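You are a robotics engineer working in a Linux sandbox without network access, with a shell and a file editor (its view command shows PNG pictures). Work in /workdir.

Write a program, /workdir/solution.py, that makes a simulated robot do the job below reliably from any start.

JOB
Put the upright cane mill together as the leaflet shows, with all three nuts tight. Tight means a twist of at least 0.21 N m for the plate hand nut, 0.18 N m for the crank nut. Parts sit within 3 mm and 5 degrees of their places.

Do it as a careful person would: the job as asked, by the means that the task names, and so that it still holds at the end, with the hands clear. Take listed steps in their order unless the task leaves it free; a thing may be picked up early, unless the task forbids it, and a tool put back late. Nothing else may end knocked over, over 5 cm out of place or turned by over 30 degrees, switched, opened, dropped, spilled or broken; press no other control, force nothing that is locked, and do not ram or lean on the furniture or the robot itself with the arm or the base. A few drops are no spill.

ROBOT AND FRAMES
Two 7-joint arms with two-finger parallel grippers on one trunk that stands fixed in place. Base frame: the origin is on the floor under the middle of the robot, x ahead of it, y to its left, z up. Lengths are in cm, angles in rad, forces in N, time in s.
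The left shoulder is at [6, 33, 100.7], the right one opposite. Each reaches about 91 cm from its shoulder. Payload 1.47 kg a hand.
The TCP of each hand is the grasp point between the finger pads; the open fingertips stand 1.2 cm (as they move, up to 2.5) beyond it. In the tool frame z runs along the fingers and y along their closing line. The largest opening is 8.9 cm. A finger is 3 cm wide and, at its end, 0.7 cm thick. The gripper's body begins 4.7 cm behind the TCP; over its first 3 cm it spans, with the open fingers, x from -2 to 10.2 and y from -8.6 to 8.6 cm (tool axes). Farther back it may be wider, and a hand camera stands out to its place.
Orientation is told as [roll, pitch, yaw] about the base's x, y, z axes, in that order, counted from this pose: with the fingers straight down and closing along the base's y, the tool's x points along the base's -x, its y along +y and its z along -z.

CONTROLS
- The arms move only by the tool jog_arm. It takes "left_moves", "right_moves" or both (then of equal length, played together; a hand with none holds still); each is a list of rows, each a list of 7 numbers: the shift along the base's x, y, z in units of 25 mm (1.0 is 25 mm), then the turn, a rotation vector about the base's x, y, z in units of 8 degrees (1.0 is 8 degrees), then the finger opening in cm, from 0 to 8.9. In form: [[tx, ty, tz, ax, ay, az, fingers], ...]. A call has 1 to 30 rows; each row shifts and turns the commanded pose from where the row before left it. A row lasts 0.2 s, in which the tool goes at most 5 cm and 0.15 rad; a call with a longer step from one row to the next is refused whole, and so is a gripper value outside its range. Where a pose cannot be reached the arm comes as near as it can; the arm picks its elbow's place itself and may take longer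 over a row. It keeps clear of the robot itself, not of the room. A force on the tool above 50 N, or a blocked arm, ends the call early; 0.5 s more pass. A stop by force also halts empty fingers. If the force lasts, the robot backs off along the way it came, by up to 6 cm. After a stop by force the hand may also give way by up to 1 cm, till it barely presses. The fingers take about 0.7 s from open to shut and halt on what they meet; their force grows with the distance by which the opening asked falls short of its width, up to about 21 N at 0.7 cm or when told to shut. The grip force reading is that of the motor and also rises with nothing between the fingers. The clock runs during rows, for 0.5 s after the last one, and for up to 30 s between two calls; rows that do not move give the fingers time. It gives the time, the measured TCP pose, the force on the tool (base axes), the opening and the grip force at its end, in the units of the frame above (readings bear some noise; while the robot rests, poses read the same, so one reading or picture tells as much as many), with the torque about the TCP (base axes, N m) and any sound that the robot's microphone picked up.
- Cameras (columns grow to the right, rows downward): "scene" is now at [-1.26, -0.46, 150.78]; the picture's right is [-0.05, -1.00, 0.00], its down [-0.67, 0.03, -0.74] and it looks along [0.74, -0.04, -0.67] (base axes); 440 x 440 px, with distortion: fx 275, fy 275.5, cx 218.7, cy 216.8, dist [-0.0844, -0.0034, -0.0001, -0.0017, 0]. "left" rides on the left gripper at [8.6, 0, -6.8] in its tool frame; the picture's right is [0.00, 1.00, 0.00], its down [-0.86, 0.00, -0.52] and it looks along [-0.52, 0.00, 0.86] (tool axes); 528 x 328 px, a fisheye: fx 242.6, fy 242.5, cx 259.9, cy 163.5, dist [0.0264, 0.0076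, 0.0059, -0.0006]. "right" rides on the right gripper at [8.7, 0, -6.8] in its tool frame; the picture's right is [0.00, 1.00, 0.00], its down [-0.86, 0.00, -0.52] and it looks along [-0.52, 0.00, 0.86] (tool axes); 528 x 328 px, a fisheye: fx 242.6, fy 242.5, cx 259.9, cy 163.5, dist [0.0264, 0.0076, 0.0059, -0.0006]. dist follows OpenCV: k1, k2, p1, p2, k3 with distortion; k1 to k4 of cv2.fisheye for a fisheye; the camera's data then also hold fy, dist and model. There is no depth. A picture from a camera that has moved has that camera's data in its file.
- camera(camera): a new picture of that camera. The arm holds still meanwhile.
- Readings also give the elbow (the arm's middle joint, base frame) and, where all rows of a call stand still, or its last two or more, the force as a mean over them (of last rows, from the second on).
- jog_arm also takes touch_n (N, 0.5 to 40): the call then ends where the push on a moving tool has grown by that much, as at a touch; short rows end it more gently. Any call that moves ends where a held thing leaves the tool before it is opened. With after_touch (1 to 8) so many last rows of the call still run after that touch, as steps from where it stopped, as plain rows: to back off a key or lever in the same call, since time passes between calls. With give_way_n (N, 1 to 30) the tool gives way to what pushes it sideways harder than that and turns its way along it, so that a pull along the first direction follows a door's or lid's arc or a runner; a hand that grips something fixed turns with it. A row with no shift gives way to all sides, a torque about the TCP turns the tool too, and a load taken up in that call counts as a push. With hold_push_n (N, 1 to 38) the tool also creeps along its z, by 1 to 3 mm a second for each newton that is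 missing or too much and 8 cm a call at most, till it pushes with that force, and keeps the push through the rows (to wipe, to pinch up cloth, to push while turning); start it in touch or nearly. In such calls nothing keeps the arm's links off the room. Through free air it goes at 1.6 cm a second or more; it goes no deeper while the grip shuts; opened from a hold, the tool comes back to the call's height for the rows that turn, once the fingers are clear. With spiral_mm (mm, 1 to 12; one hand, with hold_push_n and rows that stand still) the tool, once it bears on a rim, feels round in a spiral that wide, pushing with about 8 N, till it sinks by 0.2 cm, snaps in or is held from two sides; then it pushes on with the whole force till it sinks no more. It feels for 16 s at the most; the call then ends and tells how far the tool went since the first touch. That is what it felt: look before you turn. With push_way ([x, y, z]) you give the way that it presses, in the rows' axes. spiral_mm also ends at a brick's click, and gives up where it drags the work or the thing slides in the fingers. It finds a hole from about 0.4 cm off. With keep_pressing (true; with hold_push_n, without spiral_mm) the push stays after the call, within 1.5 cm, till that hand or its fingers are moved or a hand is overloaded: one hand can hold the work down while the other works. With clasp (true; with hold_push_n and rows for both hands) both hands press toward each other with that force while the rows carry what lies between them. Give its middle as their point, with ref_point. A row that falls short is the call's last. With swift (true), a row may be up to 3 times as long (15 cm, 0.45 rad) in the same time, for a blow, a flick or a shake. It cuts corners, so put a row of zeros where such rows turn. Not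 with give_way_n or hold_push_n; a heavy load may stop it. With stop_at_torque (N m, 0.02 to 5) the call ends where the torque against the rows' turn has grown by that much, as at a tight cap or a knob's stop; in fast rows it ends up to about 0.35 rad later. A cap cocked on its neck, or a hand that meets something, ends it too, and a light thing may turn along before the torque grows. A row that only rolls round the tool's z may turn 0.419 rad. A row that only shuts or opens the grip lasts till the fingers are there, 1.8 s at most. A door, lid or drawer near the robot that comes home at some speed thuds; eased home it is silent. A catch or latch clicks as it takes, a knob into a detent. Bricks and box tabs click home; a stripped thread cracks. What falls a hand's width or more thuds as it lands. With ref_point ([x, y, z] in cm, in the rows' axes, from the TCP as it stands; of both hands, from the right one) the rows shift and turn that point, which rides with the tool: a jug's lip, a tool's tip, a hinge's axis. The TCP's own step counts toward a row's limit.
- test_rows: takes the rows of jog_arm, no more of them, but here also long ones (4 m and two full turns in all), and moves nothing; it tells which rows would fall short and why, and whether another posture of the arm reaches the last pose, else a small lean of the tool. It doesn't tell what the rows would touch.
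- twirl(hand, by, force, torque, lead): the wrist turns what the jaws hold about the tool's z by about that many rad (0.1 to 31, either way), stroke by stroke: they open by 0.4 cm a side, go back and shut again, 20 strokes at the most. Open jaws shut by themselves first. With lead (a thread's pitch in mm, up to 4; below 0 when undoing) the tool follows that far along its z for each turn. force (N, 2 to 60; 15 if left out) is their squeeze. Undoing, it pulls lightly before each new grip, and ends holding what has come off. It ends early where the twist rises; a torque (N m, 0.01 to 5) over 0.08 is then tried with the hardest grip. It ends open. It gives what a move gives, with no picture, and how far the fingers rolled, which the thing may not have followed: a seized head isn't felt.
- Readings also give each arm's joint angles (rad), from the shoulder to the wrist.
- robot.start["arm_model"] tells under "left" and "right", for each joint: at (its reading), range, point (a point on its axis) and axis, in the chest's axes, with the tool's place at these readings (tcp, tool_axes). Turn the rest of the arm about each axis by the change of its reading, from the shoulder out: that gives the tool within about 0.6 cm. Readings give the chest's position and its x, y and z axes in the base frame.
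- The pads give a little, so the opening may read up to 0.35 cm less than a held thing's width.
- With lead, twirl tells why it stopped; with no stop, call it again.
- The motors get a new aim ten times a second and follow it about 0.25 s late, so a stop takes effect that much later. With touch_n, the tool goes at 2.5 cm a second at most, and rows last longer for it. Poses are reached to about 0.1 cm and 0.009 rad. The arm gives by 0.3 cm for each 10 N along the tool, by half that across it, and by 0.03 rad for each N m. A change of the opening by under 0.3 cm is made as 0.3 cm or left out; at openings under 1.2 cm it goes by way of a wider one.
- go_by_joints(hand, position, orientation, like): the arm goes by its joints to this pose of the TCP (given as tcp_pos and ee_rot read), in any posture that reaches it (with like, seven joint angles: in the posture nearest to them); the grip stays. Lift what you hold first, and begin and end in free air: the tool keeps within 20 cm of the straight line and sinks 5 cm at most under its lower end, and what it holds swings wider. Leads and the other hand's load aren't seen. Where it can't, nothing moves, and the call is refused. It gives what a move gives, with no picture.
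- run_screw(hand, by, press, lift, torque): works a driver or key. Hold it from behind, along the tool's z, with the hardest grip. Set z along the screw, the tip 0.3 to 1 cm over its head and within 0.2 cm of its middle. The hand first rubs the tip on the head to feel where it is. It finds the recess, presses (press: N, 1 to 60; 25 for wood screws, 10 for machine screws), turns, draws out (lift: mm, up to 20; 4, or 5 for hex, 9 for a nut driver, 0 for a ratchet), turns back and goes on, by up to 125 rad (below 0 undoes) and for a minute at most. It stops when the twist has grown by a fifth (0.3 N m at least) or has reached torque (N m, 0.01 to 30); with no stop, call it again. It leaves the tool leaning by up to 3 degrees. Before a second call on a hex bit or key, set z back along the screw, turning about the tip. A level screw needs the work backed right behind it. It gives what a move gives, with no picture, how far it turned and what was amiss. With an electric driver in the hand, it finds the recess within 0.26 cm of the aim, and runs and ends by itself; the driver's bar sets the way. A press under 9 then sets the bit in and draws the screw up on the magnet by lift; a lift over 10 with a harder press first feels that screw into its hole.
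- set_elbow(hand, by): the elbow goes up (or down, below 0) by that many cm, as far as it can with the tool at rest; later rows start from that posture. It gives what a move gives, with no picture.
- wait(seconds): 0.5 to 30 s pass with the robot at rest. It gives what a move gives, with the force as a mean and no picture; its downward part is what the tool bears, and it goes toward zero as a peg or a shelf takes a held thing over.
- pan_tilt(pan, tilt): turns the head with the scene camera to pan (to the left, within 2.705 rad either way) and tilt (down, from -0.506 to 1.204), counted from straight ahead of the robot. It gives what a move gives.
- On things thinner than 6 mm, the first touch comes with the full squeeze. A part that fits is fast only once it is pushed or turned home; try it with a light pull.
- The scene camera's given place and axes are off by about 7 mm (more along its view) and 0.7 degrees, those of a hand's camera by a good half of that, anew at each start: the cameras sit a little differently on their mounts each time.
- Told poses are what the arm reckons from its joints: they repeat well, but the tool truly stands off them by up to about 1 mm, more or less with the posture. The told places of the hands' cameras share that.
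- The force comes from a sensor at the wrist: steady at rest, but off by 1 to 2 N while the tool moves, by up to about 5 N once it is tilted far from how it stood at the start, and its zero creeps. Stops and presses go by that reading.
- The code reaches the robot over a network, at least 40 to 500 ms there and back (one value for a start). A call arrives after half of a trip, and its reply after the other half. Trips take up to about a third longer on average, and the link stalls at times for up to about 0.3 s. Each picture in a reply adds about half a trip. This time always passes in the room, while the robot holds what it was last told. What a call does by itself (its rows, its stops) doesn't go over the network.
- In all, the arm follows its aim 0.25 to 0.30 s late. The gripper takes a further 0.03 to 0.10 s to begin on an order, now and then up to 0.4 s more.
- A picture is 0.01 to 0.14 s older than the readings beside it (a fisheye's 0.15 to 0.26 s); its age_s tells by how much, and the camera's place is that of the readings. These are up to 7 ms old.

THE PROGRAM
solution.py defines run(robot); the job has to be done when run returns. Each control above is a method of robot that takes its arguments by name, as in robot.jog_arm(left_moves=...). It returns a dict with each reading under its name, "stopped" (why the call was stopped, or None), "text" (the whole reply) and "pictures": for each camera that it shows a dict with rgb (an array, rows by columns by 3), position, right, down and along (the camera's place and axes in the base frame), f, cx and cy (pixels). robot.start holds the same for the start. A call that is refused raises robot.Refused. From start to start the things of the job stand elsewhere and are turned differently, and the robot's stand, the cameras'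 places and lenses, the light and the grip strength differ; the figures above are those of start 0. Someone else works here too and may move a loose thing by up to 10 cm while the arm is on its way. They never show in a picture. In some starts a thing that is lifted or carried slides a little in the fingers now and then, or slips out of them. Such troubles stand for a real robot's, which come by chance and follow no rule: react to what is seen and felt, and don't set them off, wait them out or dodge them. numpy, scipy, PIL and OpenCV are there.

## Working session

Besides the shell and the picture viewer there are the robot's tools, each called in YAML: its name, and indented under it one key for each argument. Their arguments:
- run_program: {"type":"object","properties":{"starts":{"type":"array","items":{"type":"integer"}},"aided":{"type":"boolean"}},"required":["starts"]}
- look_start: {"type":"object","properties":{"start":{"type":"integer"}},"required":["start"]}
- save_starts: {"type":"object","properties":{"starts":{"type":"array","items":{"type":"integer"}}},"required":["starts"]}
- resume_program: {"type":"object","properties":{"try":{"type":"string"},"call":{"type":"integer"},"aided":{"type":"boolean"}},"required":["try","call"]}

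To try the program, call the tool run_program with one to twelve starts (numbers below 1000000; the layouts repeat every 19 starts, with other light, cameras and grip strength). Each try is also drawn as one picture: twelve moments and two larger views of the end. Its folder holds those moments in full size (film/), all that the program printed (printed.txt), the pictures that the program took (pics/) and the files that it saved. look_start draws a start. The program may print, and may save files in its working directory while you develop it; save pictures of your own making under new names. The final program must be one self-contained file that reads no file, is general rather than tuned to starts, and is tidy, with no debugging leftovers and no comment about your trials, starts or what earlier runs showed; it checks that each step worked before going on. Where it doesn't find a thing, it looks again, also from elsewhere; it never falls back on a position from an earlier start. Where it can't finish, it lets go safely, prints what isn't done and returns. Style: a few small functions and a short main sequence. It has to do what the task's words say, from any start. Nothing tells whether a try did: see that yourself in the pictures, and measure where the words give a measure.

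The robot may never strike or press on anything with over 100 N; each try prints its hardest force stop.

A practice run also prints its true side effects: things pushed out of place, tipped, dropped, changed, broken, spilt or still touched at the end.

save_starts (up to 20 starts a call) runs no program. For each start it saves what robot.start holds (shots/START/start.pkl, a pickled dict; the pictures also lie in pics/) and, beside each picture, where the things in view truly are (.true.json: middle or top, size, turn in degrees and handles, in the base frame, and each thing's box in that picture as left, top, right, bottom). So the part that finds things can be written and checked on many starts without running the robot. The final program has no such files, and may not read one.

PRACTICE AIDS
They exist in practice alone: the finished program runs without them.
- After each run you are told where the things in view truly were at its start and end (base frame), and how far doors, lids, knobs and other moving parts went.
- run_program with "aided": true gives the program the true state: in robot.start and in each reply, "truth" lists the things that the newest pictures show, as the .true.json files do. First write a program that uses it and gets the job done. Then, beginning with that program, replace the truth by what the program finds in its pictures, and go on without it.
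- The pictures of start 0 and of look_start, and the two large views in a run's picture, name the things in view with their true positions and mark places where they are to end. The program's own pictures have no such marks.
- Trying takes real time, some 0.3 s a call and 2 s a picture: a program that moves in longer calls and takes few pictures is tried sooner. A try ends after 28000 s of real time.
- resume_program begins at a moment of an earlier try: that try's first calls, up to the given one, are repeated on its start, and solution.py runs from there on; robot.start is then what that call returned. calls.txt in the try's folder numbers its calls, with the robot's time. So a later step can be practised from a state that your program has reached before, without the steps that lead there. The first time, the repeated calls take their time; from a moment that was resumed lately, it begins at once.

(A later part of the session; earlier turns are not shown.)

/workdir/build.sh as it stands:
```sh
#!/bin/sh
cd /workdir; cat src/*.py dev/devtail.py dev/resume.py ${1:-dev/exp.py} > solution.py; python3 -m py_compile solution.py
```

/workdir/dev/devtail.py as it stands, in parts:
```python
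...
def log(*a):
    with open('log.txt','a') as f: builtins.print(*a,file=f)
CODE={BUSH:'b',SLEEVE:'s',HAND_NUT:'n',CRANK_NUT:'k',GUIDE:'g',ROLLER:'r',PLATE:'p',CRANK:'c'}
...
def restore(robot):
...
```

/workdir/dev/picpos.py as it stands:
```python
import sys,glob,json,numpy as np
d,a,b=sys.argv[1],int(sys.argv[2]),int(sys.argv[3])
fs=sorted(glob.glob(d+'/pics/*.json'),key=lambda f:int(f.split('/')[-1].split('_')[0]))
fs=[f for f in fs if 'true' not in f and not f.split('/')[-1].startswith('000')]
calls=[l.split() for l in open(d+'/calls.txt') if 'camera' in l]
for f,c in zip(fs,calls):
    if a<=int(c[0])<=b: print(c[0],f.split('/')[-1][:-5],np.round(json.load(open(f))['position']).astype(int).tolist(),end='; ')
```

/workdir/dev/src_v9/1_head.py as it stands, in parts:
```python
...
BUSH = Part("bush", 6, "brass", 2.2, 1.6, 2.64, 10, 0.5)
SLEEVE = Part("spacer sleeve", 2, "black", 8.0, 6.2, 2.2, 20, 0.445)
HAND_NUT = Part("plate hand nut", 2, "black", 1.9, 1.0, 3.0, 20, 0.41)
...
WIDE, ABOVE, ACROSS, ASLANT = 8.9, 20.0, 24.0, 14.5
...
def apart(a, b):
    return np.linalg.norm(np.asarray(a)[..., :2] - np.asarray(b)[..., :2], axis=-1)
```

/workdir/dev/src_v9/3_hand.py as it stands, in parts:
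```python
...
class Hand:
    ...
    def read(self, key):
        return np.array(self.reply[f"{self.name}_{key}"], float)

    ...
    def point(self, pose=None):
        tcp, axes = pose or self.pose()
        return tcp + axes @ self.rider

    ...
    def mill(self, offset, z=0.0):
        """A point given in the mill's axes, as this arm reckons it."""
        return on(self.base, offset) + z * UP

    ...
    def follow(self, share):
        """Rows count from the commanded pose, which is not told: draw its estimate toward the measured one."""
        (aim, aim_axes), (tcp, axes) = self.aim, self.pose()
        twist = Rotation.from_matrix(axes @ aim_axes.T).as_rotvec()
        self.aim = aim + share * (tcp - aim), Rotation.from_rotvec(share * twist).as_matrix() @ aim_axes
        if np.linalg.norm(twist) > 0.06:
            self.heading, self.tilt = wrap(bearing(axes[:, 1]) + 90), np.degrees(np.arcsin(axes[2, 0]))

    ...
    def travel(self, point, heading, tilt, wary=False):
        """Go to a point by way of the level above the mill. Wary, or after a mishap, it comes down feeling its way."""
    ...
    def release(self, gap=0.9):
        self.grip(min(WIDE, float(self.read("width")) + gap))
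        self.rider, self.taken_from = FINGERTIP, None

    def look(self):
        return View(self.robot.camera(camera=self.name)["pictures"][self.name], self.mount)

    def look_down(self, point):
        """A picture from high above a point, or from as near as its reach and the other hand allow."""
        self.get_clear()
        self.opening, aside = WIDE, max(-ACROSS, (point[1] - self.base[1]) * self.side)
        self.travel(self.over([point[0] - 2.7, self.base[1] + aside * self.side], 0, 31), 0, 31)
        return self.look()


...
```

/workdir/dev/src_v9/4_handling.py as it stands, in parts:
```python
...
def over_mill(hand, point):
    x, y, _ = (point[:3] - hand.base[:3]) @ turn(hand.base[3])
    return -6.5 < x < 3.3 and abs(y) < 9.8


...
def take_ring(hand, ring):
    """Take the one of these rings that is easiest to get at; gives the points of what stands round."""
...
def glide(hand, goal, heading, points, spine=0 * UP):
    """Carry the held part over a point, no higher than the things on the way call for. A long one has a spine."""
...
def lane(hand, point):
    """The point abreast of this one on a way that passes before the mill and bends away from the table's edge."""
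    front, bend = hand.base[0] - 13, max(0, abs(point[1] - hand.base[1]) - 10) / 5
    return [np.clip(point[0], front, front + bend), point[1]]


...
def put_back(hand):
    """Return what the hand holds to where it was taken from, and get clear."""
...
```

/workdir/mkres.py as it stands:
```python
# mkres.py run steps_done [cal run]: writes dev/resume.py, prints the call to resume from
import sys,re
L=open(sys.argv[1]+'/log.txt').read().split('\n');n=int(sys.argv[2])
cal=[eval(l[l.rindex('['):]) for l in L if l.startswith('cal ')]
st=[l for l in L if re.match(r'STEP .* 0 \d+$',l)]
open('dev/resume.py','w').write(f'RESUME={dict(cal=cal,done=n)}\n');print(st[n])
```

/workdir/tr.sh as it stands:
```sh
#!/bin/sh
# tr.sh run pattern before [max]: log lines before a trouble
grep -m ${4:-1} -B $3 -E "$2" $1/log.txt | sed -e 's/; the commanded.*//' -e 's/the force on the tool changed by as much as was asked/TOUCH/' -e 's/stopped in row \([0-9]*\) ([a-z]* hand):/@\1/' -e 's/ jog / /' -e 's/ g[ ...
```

View /workdir/m.png

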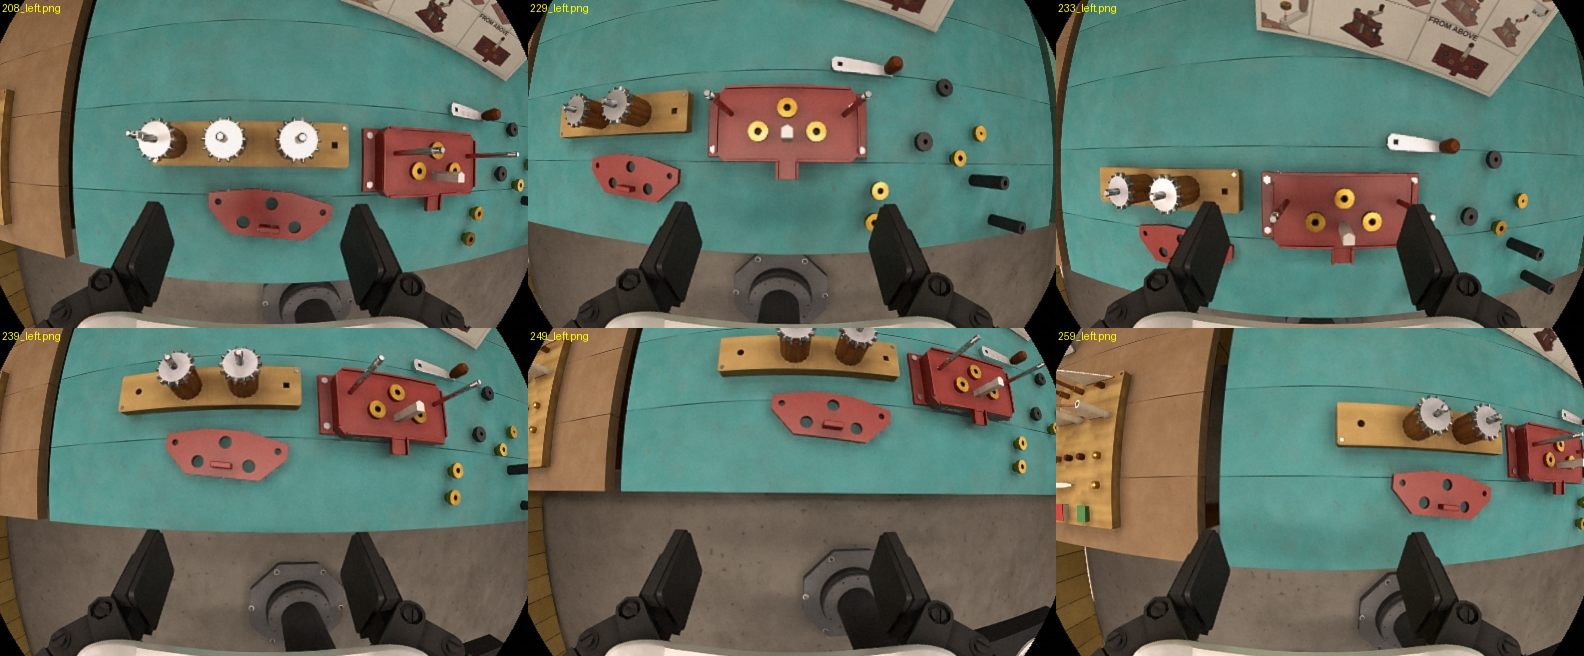

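```bash
cd /workdir && sed -n '517,531p' runs/047_start86/calls.txt | awk '{printf "%s %s %.1f | ", $1,$4,$2-p; p=$2}'; echo; sed -n '176,192p' runs/047_start94/calls.txt | awk '{printf "%s %s %.1f | ", $1,$4,$2-p; p=$2}'; echo; ls runs/047_start94/film; grep -A9 -m1 "^grasp roller" runs/040_start73/log.txt | cut -c1-70;  grep -A8 "^grasp bush" runs/040_start68/log.txt | cut -c1-70 | tail -9
```

```text
517 camera 1008.9 | 518 jog_arm 1.3 | 519 jog_arm 1.9 | 520 jog_arm 1.4 | 521 jog_arm 2.0 | 522 jog_arm 1.5 | 523 jog_arm 1.9 | 524 jog_arm 2.2 | 525 jog_arm 2.0 | 526 jog_arm 1.5 | 527 jog_arm 1.4 | 528 jog_arm 1.3 | 529 go_by_joints 1.5 | 530 jog_arm 1.3 | 531 camera 0.1 | 
176 camera 365.6 | 177 jog_arm 2.2 | 178 jog_arm 2.3 | 179 jog_arm 1.8 | 180 jog_arm 1.9 | 181 jog_arm 2.5 | 182 jog_arm 1.8 | 183 jog_arm 2.1 | 184 jog_arm 2.0 | 185 jog_arm 1.7 | 186 jog_arm 4.1 | 187 jog_arm 1.9 | 188 jog_arm 1.6 | 189 jog_arm 1.5 | 190 go_by_joints 1.2 | 191 jog_arm 2.0 | 192 camera 0.4 | 
00_0s.png
01_51s.png
02_118s.png
03_195s.png
04_309s.png
05_518s.png
06_827s.png
07_1026s.png
08_1263s.png
09_1576s.png
10_2041s.png
11_2389s.png
grasp roller [70.98 37.55 74.28] 0.0 [-3.24  0.   11.15]
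  #212 jog l t357.2 [70.13 37.57 89.07] [0.0 0.351 -3.14] F[0.0 0.0 -2
  #213 jog l t358.8 [62.93 37.51 89.05] [0.0 0.351 -3.14] F[0.1 0.4 -2
  #214 jog l t362.6 [56.77 -2.95 89.04] [0.0 0.349 -3.14] F[0.3 0.1 -2
  #215 jog l t364.2 [56.78 -2.98 97.13] [0.0 0.349 -3.138] F[0.2 0.1 -
  #216 jog l t366.3 [69.81 -2.89 97.13] [0.0 0.351 -3.138] F[0.0 0.2 -
  #217 camera left
held roller [70.6  -2.89 94.05] [-0.08  0.05] 0.0 -0.02 0.4
TRUTH driving roller [70.6, -2.9, 92.9] -90.0 0 [85.5, 100.4]
  #218 jog l t368.6 [69.85 -2.91 91.15] [0.0 0.349 -3.138] F[0.3 0.0 -
grasp bush [55.62  0.8  74.13] -40.0 [-0.26  0.    4.07]
  #704 jog r t1421.5 [55.27 1.08 81.76] [0.0 0.178 2.441] F[0.7 -0.6 -
  #705 jog r t1422.8 [57.25 1.07 81.67] [0.0 0.178 2.441] F[0.6 -0.8 -
  #706 jog r t1424.7 [57.25 1.06 84.75] [0.0 0.178 2.441] F[0.8 -0.7 -
  #707 jog r t1429.0 [57.55 0.43 84.69] [-0.003 0.171 -1.744] F[0.6 -0
  #708 jog r t1430.8 [57.55 0.38 93.75] [0.002 0.173 -1.745] F[0.3 -0.
  #709 jog r t1432.7 [67.39 0.38 93.63] [0.002 0.173 -1.745] F[0.6 -0.
  #710 camera right
held bush [67.48  0.82 91.78] [-0.01  0.01] 0.0 0.02 1.0
```

```bash
cd /workdir; python3 mkres.py runs/040_start73 10 && cat > dev/exp_route.py <<'EOF'

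import os
def print(*a): pass
def things(robot,name):
    t=robot.truth;t=t['things'] if isinstance(t,dict) else (t or [])
    return [x for x in t if name in x['name']]
def drop_test(hand,part,mouth,heading,points,route,rng,before):
    if route=='F':
        glide(hand,lane(hand,hand.point()),hand.heading,points);glide(hand,lane(hand,mouth),heading,points);z=mouth[2]+2
    else:
        glide(hand,hand.mill([-1,-16.5,0]),heading,points);z=max(mouth[2]+2,hand.base[2]+(15 if mouth[1]>hand.base[1]+1 else 12.5))
    p=hand.point(hand.aim);n1=int((z-p[2])/3)+1;n2=int(apart(p,mouth)/3)+1
    rows=[[0,0,(z-p[2])/2.5/n1]]*n1+[[0,0,0]]*4+[[*((mouth-p)[:2]/2.5/n2),0]]*n2+[[0,0,0]]*4
    k=int(rng.integers(n1-1,n1+4+n2+1));w=float(hand.read('width'))+0.8
    rows=[[*map(float,r),0,0,0,w if i>=k else 0] for i,r in enumerate(rows[:k+3]+[[0,0,0]]*3)]
    hand.reply=hand.robot.jog_arm(**{hand.name+'_moves':rows});hand.follow(1);hand.opening=w;hand.taken_from=None
    hand.release();hand.robot.wait(seconds=4);hand.look_down(hand.mill([-6,-6,0]))
    new=[x for x in things(hand.robot,part.name) if all(np.linalg.norm(np.array(x['centre'])-b)>0.6 for b in before) and x['centre'][2]>60 and abs(x['centre'][2]-77.3)>.05]
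    if not new:
        hand.look_down(hand.mill([8,-8,0]))
        new=[x for x in things(hand.robot,part.name) if all(np.linalg.norm(np.array(x['centre'])-b)>0.6 for b in before) and x['centre'][2]>60 and abs(x['centre'][2]-77.3)>.05]
    log('DROP',route,CODE[part],round(mouth[1]),'up' if k<=n1+4 else 'leg%d/%d'%(k-n1-4,n2),*[(x['centre'],x['tilt']) for x in new] or ['LOST'])
def main(robot):
    left,right,steps=restore(robot);rng=np.random.default_rng(int.from_bytes(os.urandom(4),'little'))
    right.look_down(right.mill([-6,-6,0]))
    for n in range(14):
        todo=[s for s in steps if s.verb=='fit' and s.part in KINDS and any(x['tilt']<3 and x['centre'][2]<(79 if s.part is SLEEVE else 76) and x['centre'][1]<8 and not over_mill(right,np.array(x['centre'])+[3,3,0]) for x in things(robot,s.part.name))]
        if not todo: break
        s=todo[rng.integers(len(todo))];kw=s.do.keywords;mouth=right.mill(s.seat);mouth[2]=right.base[2]+kw['mouth']
        before=[np.array(x['centre']) for x in things(robot,s.part.name)]
        try: drop_test(right,s.part,mouth,kw['heading'],take_ring(right,s.part),'FS'[rng.integers(2)],rng,before)
        except (Trouble,robot.Refused) as t: log('TROUBLE',t);put_back(right);break
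    right.travel(right.mill([-35,-42,ABOVE]),0,0);right.look()
KINDS=BUSH,HAND_NUT,SLEEVE
EOF
./build.sh dev/exp_route.py
```

```text
STEP bush 0 383
```

resume_program:
  try: "040_start73"
  call: 383
  aided: true

```text
start 73: the program ran to its end; ended at 956 s after 163 calls; force stops 0; side effects: cm nut1 on the floor; cm bush5 was dropped, not set down; cm bush0 was dropped, not set down; cm bush4 was dropped, not set down; picture: runs/048_start73/film.png
truly, at the start (base frame, cm): brass bush middle [61.7, -16.2, 75.1], turned -63.0 degrees; brass bush middle [57.6, -28.4, 75.1], turned -69.0 degrees; brass bush middle [54.9, -35.5, 75.1], turned -96.0 degrees; brass bush middle [53.5, -21.1, 75.1], turned -117.0 degrees; brass bush middle [63.4, -23.9, 75.1], turned -109.0 degrees; brass bush middle [64.4, -30.8, 75.1], turned -109.0 degrees; driving roller middle [71.0, 37.5, 81.7], turned -90.0 degrees; side roller middle [71.0, 29.0, 79.9], turned -90.0 degrees; side roller middle [71.0, 20.5, 79.9], turned -90.0 degrees; cane guide middle [71.1, 14.2, 78.6], turned -90.0 degrees; spacer sleeve middle [69.1, -38.2, 78.0], turned -124.0 degrees; spacer sleeve middle [72.8, -45.3, 78.0], turned -119.0 degrees; mill top plate middle [58.2, 26.8, 75.5], turned -70.0 degrees; mill crank middle [85.5, -25.3, 76.7], turned -104.0 degrees; plate hand nut middle [71.8, -20.7, 74.9], turned -57.0 degrees; plate hand nut middle [76.1, -30.7, 74.9], turned -91.0 degrees
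truly, at the end (base frame, cm): brass bush middle [69.6, -19.1, 75.1], turned -11.0 degrees; brass bush middle [67.4, 0.9, 77.3], turned -59.0 degrees; brass bush middle [67.4, -6.8, 77.3], turned -96.0 degrees; brass bush middle [70.6, -3.0, 77.3], turned -116.0 degrees; brass bush middle [54.3, -4.9, 75.1], turned -121.0 degrees; brass bush middle [63.3, -29.6, 75.1], turned -10.0 degrees; driving roller middle [70.6, -3.0, 83.8], turned -90.0 degrees; side roller middle [67.4, -6.8, 82.0], turned -105.0 degrees; side roller middle [67.4, 0.9, 82.0], turned -98.0 degrees; cane guide middle [66.8, -3.0, 79.7], turned -90.0 degrees; spacer sleeve middle [70.0, 4.8, 81.4], turned -96.0 degrees; spacer sleeve middle [69.9, -10.8, 81.4], turned -99.0 degrees; mill top plate middle [69.0, -3.1, 86.9], turned -90.0 degrees; mill crank middle [85.5, -25.3, 76.7], turned -104.0 degrees; plate hand nut middle [71.8, -20.7, 74.9], turned -57.0 degrees; plate hand nut middle [-16.1, 65.6, 1.0], turned 6.0 degrees
```

```bash
cd /workdir; grep -E "^(DROP|TROUBLE|Trace)" runs/048*/log.txt
```

```text
DROP F n 5 leg3/5 LOST
DROP F b 1 up ([57.7, 0.7, 75.1], 0)
DROP S b 1 leg1/7 ([63.3, -29.6, 75.1], 180)
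DROP F b -3 up ([57.5, -3.1, 75.1], 0)
DROP S b 1 leg2/7 ([69.5, -19.2, 75.1], 69)
DROP S b 1 leg3/7 ([54.3, -4.9, 75.1], 69)
TROUBLE the plate hand nut is not between the fingers
```

resume_program:
  try: "040_start73"
  call: 383
  aided: true

```text
start 73: the program ran to its end; ended at 920 s after 145 calls; force stops 0; side effects: cm bush5 on the floor; picture: runs/049_start73/film.png
truly, at the start (base frame, cm): brass bush middle [61.7, -16.2, 75.1], turned -63.0 degrees; brass bush middle [57.6, -28.4, 75.1], turned -69.0 degrees; brass bush middle [54.9, -35.5, 75.1], turned -96.0 degrees; brass bush middle [53.5, -21.1, 75.1], turned -117.0 degrees; brass bush middle [63.4, -23.9, 75.1], turned -109.0 degrees; brass bush middle [64.4, -30.8, 75.1], turned -109.0 degrees; driving roller middle [71.0, 37.5, 81.7], turned -90.0 degrees; side roller middle [71.0, 29.0, 79.9], turned -90.0 degrees; side roller middle [71.0, 20.5, 79.9], turned -90.0 degrees; cane guide middle [71.1, 14.2, 78.6], turned -90.0 degrees; spacer sleeve middle [69.1, -38.2, 78.0], turned -124.0 degrees; spacer sleeve middle [72.8, -45.3, 78.0], turned -119.0 degrees; mill top plate middle [58.2, 26.8, 75.5], turned -70.0 degrees; mill crank middle [85.5, -25.3, 76.7], turned -104.0 degrees; plate hand nut middle [71.8, -20.7, 74.9], turned -57.0 degrees; plate hand nut middle [76.1, -30.7, 74.9], turned -91.0 degrees
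truly, at the end (base frame, cm): brass bush middle [59.1, -1.4, 75.2], turned 66.0 degrees; brass bush middle [69.0, -3.6, 87.7], turned -90.0 degrees; brass bush middle [-6.5, -16.5, 1.3], turned -128.0 degrees; driving roller middle [70.6, -3.0, 83.8], turned -90.0 degrees; side roller middle [67.4, -6.8, 82.0], turned -105.0 degrees; side roller middle [67.4, 0.9, 82.0], turned -98.0 degrees; cane guide middle [66.8, -3.0, 79.7], turned -90.0 degrees; spacer sleeve middle [70.0, 4.8, 81.4], turned -96.0 degrees; spacer sleeve middle [69.9, -10.8, 81.4], turned -99.0 degrees; mill top plate middle [69.0, -3.1, 86.9], turned -90.0 degrees; mill crank middle [85.5, -25.3, 76.7], turned -104.0 degrees; plate hand nut middle [11.2, 20.1, 5.5], turned 65.0 degrees; plate hand nut middle [66.5, -22.0, 75.4], turned -45.0 degrees; crank nut middle [61.3, -35.5, 74.9], turned -86.0 degrees
```

resume_program:
  try: "040_start73"
  call: 383
  aided: true

```text
start 73: the program ran to its end; ended at 797 s after 74 calls; force stops 0; side effects: none; picture: runs/050_start73/film.png
truly, at the start (base frame, cm): brass bush middle [61.7, -16.2, 75.1], turned -63.0 degrees; brass bush middle [57.6, -28.4, 75.1], turned -69.0 degrees; brass bush middle [54.9, -35.5, 75.1], turned -96.0 degrees; brass bush middle [53.5, -21.1, 75.1], turned -117.0 degrees; brass bush middle [63.4, -23.9, 75.1], turned -109.0 degrees; brass bush middle [64.4, -30.8, 75.1], turned -109.0 degrees; driving roller middle [71.0, 37.5, 81.7], turned -90.0 degrees; side roller middle [71.0, 29.0, 79.9], turned -90.0 degrees; side roller middle [71.0, 20.5, 79.9], turned -90.0 degrees; cane guide middle [71.1, 14.2, 78.6], turned -90.0 degrees; spacer sleeve middle [69.1, -38.2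, 78.0], turned -124.0 degrees; spacer sleeve middle [72.8, -45.3, 78.0], turned -119.0 degrees; mill top plate middle [58.2, 26.8, 75.5], turned -70.0 degrees; mill crank middle [85.5, -25.3, 76.7], turned -104.0 degrees; plate hand nut middle [71.8, -20.7, 74.9], turned -57.0 degrees; plate hand nut middle [76.1, -30.7, 74.9], turned -91.0 degrees
truly, at the end (base frame, cm):
```

```bash
cd /workdir; grep -hE "^(DROP|TROUBLE|Trace)" runs/049*/log.txt runs/050*/log.txt; ./tr.sh runs/048_start73 TROUBLE 6 1 150; grep -h TRUTH runs/040_start7[26]/log.txt | grep -E " (69|90) " | sort -u | head -5; f=$(ls runs/049_start73/pics/*true* | tail -1); head -c 700 $f
```

```text
DROP S n 5 up ([74.6, -22.4, 74.9], 0) ([66.5, -22.0, 75.4], 90)
DROP S n -11 up ([69.6, -19.4, 74.9], 0)
DROP S n 5 leg3/9 LOST
DROP F b -3 leg4/5 ([68.7, -3.6, 87.6], 79)
DROP S b 1 leg3/7 LOST
DROP F b 1 up ([59.1, -1.4, 75.2], 68)
DROP S b -7 up ([67.1, -17.5, 75.1], 180)
DROP F n 5 up ([59.3, 5.9, 75.4], 90)
DROP S b -7 leg1/5 LOST
  #153 go_ r t942.4 [71.05 -20.99 99.56] [0.0 0.348 -2.614] F[0.1 -0.1 0.4] w8.88  q [0.024, 0.407, 0.152, 1.538, 0.086, 0.878, -0.417]
  #154 r t944.7 [71.06 -20.99 80.14] [0.0 0.351 -2.62] F[0.0 0.2 0.5] w4.2 
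  #155 camera right
  #156 r t946.1 [71.07 -21.22 79.2] [0.0 0.351 -2.621] F[0.0 0.0 0.8] w4.2 
  #157 r t947.4 [71.1 -21.17 79.2] [-0.002 0.351 -2.62] F[0.0 0.1 0.5] w4.2 {'touch_n': 6} @4 TOUCH
  #158 r t949.0 [71.1 -21.18 79.19] [0.0 0.351 -2.62] F[0.0 0.1 0.5] w0.0 
TROUBLE the plate hand nut is not between the fingers
TRUTH brass bush [56.0, -27.3, 75.1] 70.0 69 [73.6, 76.7]
TRUTH brass bush [56.1, -23.2, 75.3] 70.0 90 [74.0, 76.6]
TRUTH brass bush [57.1, -27.2, 75.1] -92.0 69 [73.6, 76.7]
TRUTH brass bush [67.4, -5.8, 78.3] -1.0 90 [76.6, 80.0]
TRUTH brass bush [67.4, -5.8, 78.3] 0.0 90 [76.6, 80.0]ls: cannot access 'runs/049_start73/pics/*true*': No such file or directory
```

```bash
cd /workdir; cp dev/final_v9.py solution.py; python3 dev/picpos.py runs/047_start90 380 640 | sed 's/_right//g; s/, 110//g; s/, /,/g' | cut -c1-1900
```

```text
386 436 [63,-3]; 389 439 [55,-24]; 392 442 [68,-31]; 395 445 [54,-5]; 398 449 [60,-14,89]; 408 459 [69,0,102]; 415 466 [60,-7]; 418 469 [55,-24]; 421 473 [68,-31]; 424 476 [53,-5]; 427 479 [49,-36]; 430 482 [74,-17]; 433 485 [74,-44]; 436 488 [61,-50]; 439 491 [71,-3]; 442 494 [58,8]; 446 499 [60,1]; 449 502 [72,-3]; 452 505 [67,1]; 455 508 [55,-24]; 458 511 [68,-31]; 461 514 [54,-5]; 464 517 [49,-36]; 467 520 [74,-17]; 470 523 [74,-44]; 473 526 [61,-50]; 476 530 [71,-3]; 479 533 [58,8]; 482 536 [53,-46]; 485 539 [54,-21]; 488 543 [56,-31]; 501 557 [52,-14]; 504 560 [53,11]; 507 563 [56,1]; 521 578 [52,-14]; 524 581 [53,11]; 527 584 [56,1]; 530 587 [55,-24]; 533 590 [68,-31]; 536 593 [54,-5]; 539 596 [61,0,89]; 548 606 [69,8,102]; 555 613 [60,1]; 558 616 [55,-24]; 561 619 [68,-31]; 564 622 [82,-26,90]; 574 633 [73,9,103]; 581 640 [63,5]; 
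```

```bash
cd /workdir && md5sum solution.py dev/final_v9.py && wc -l src/*.py && cat final.sh
```

```text
d86e947a2127c50ce7286a3cf1aa5f45  solution.py
d86e947a2127c50ce7286a3cf1aa5f45  dev/final_v9.py
   90 src/1_head.py
  330 src/2_vision.py
  229 src/3_hand.py
  357 src/4_handling.py
  257 src/5_steps.py
 1263 total
#!/bin/sh
cd /workdir; cat src/*.py | grep -vE '^ *(log|truth)\(' > solution.py; python3 -m py_compile solution.py; awk 'length>120{print FILENAME": "FNR": too long"}' solution.py; grep -nE '\b(truth|CODE)\b|[^.]log\(' solution.py; python3 -m pyflakes solution.py 2>/dev/null; wc -l solution.py
027 lessons: refusals were the parked other hand (park at +-42 now, 028 ok); far nut needs waypoint pulled in (over()); finger hid crank arm; bush can wedge after spiral (move back to nominal). 50 N stop in 027_49 crank-nut return stroke not reproduced (029), cause unknown.
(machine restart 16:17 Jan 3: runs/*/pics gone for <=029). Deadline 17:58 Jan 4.
030: crash in dev logger (print override), fixed
031: dev crank topple (exp_fallc, resume 027_start29@744): recovery gave up; analysing
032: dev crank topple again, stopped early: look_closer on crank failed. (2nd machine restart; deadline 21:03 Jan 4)
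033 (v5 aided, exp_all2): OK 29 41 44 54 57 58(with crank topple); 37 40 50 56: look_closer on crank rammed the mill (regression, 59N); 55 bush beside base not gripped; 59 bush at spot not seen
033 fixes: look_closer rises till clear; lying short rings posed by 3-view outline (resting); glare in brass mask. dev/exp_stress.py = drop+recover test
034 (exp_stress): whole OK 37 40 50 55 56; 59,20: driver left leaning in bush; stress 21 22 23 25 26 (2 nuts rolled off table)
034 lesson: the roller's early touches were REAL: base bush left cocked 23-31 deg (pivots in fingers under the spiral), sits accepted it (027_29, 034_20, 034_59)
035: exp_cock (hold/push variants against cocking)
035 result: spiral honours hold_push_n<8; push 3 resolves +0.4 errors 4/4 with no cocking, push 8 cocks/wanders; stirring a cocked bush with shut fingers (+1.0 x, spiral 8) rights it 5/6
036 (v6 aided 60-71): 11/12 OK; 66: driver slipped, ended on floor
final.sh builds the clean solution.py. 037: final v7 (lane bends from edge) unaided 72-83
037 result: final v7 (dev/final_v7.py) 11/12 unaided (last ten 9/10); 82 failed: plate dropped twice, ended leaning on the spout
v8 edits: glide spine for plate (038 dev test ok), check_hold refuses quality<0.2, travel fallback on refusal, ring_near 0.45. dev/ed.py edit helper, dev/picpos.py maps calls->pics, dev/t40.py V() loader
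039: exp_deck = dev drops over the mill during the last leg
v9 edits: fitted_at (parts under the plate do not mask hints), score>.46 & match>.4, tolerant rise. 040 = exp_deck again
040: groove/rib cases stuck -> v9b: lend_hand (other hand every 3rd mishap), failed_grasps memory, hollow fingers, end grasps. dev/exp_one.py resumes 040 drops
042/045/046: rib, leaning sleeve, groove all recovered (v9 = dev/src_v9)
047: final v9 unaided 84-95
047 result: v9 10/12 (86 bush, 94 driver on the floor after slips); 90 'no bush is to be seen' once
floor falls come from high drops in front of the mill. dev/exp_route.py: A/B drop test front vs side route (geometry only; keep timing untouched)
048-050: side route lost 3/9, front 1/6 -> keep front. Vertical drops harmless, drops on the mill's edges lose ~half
```

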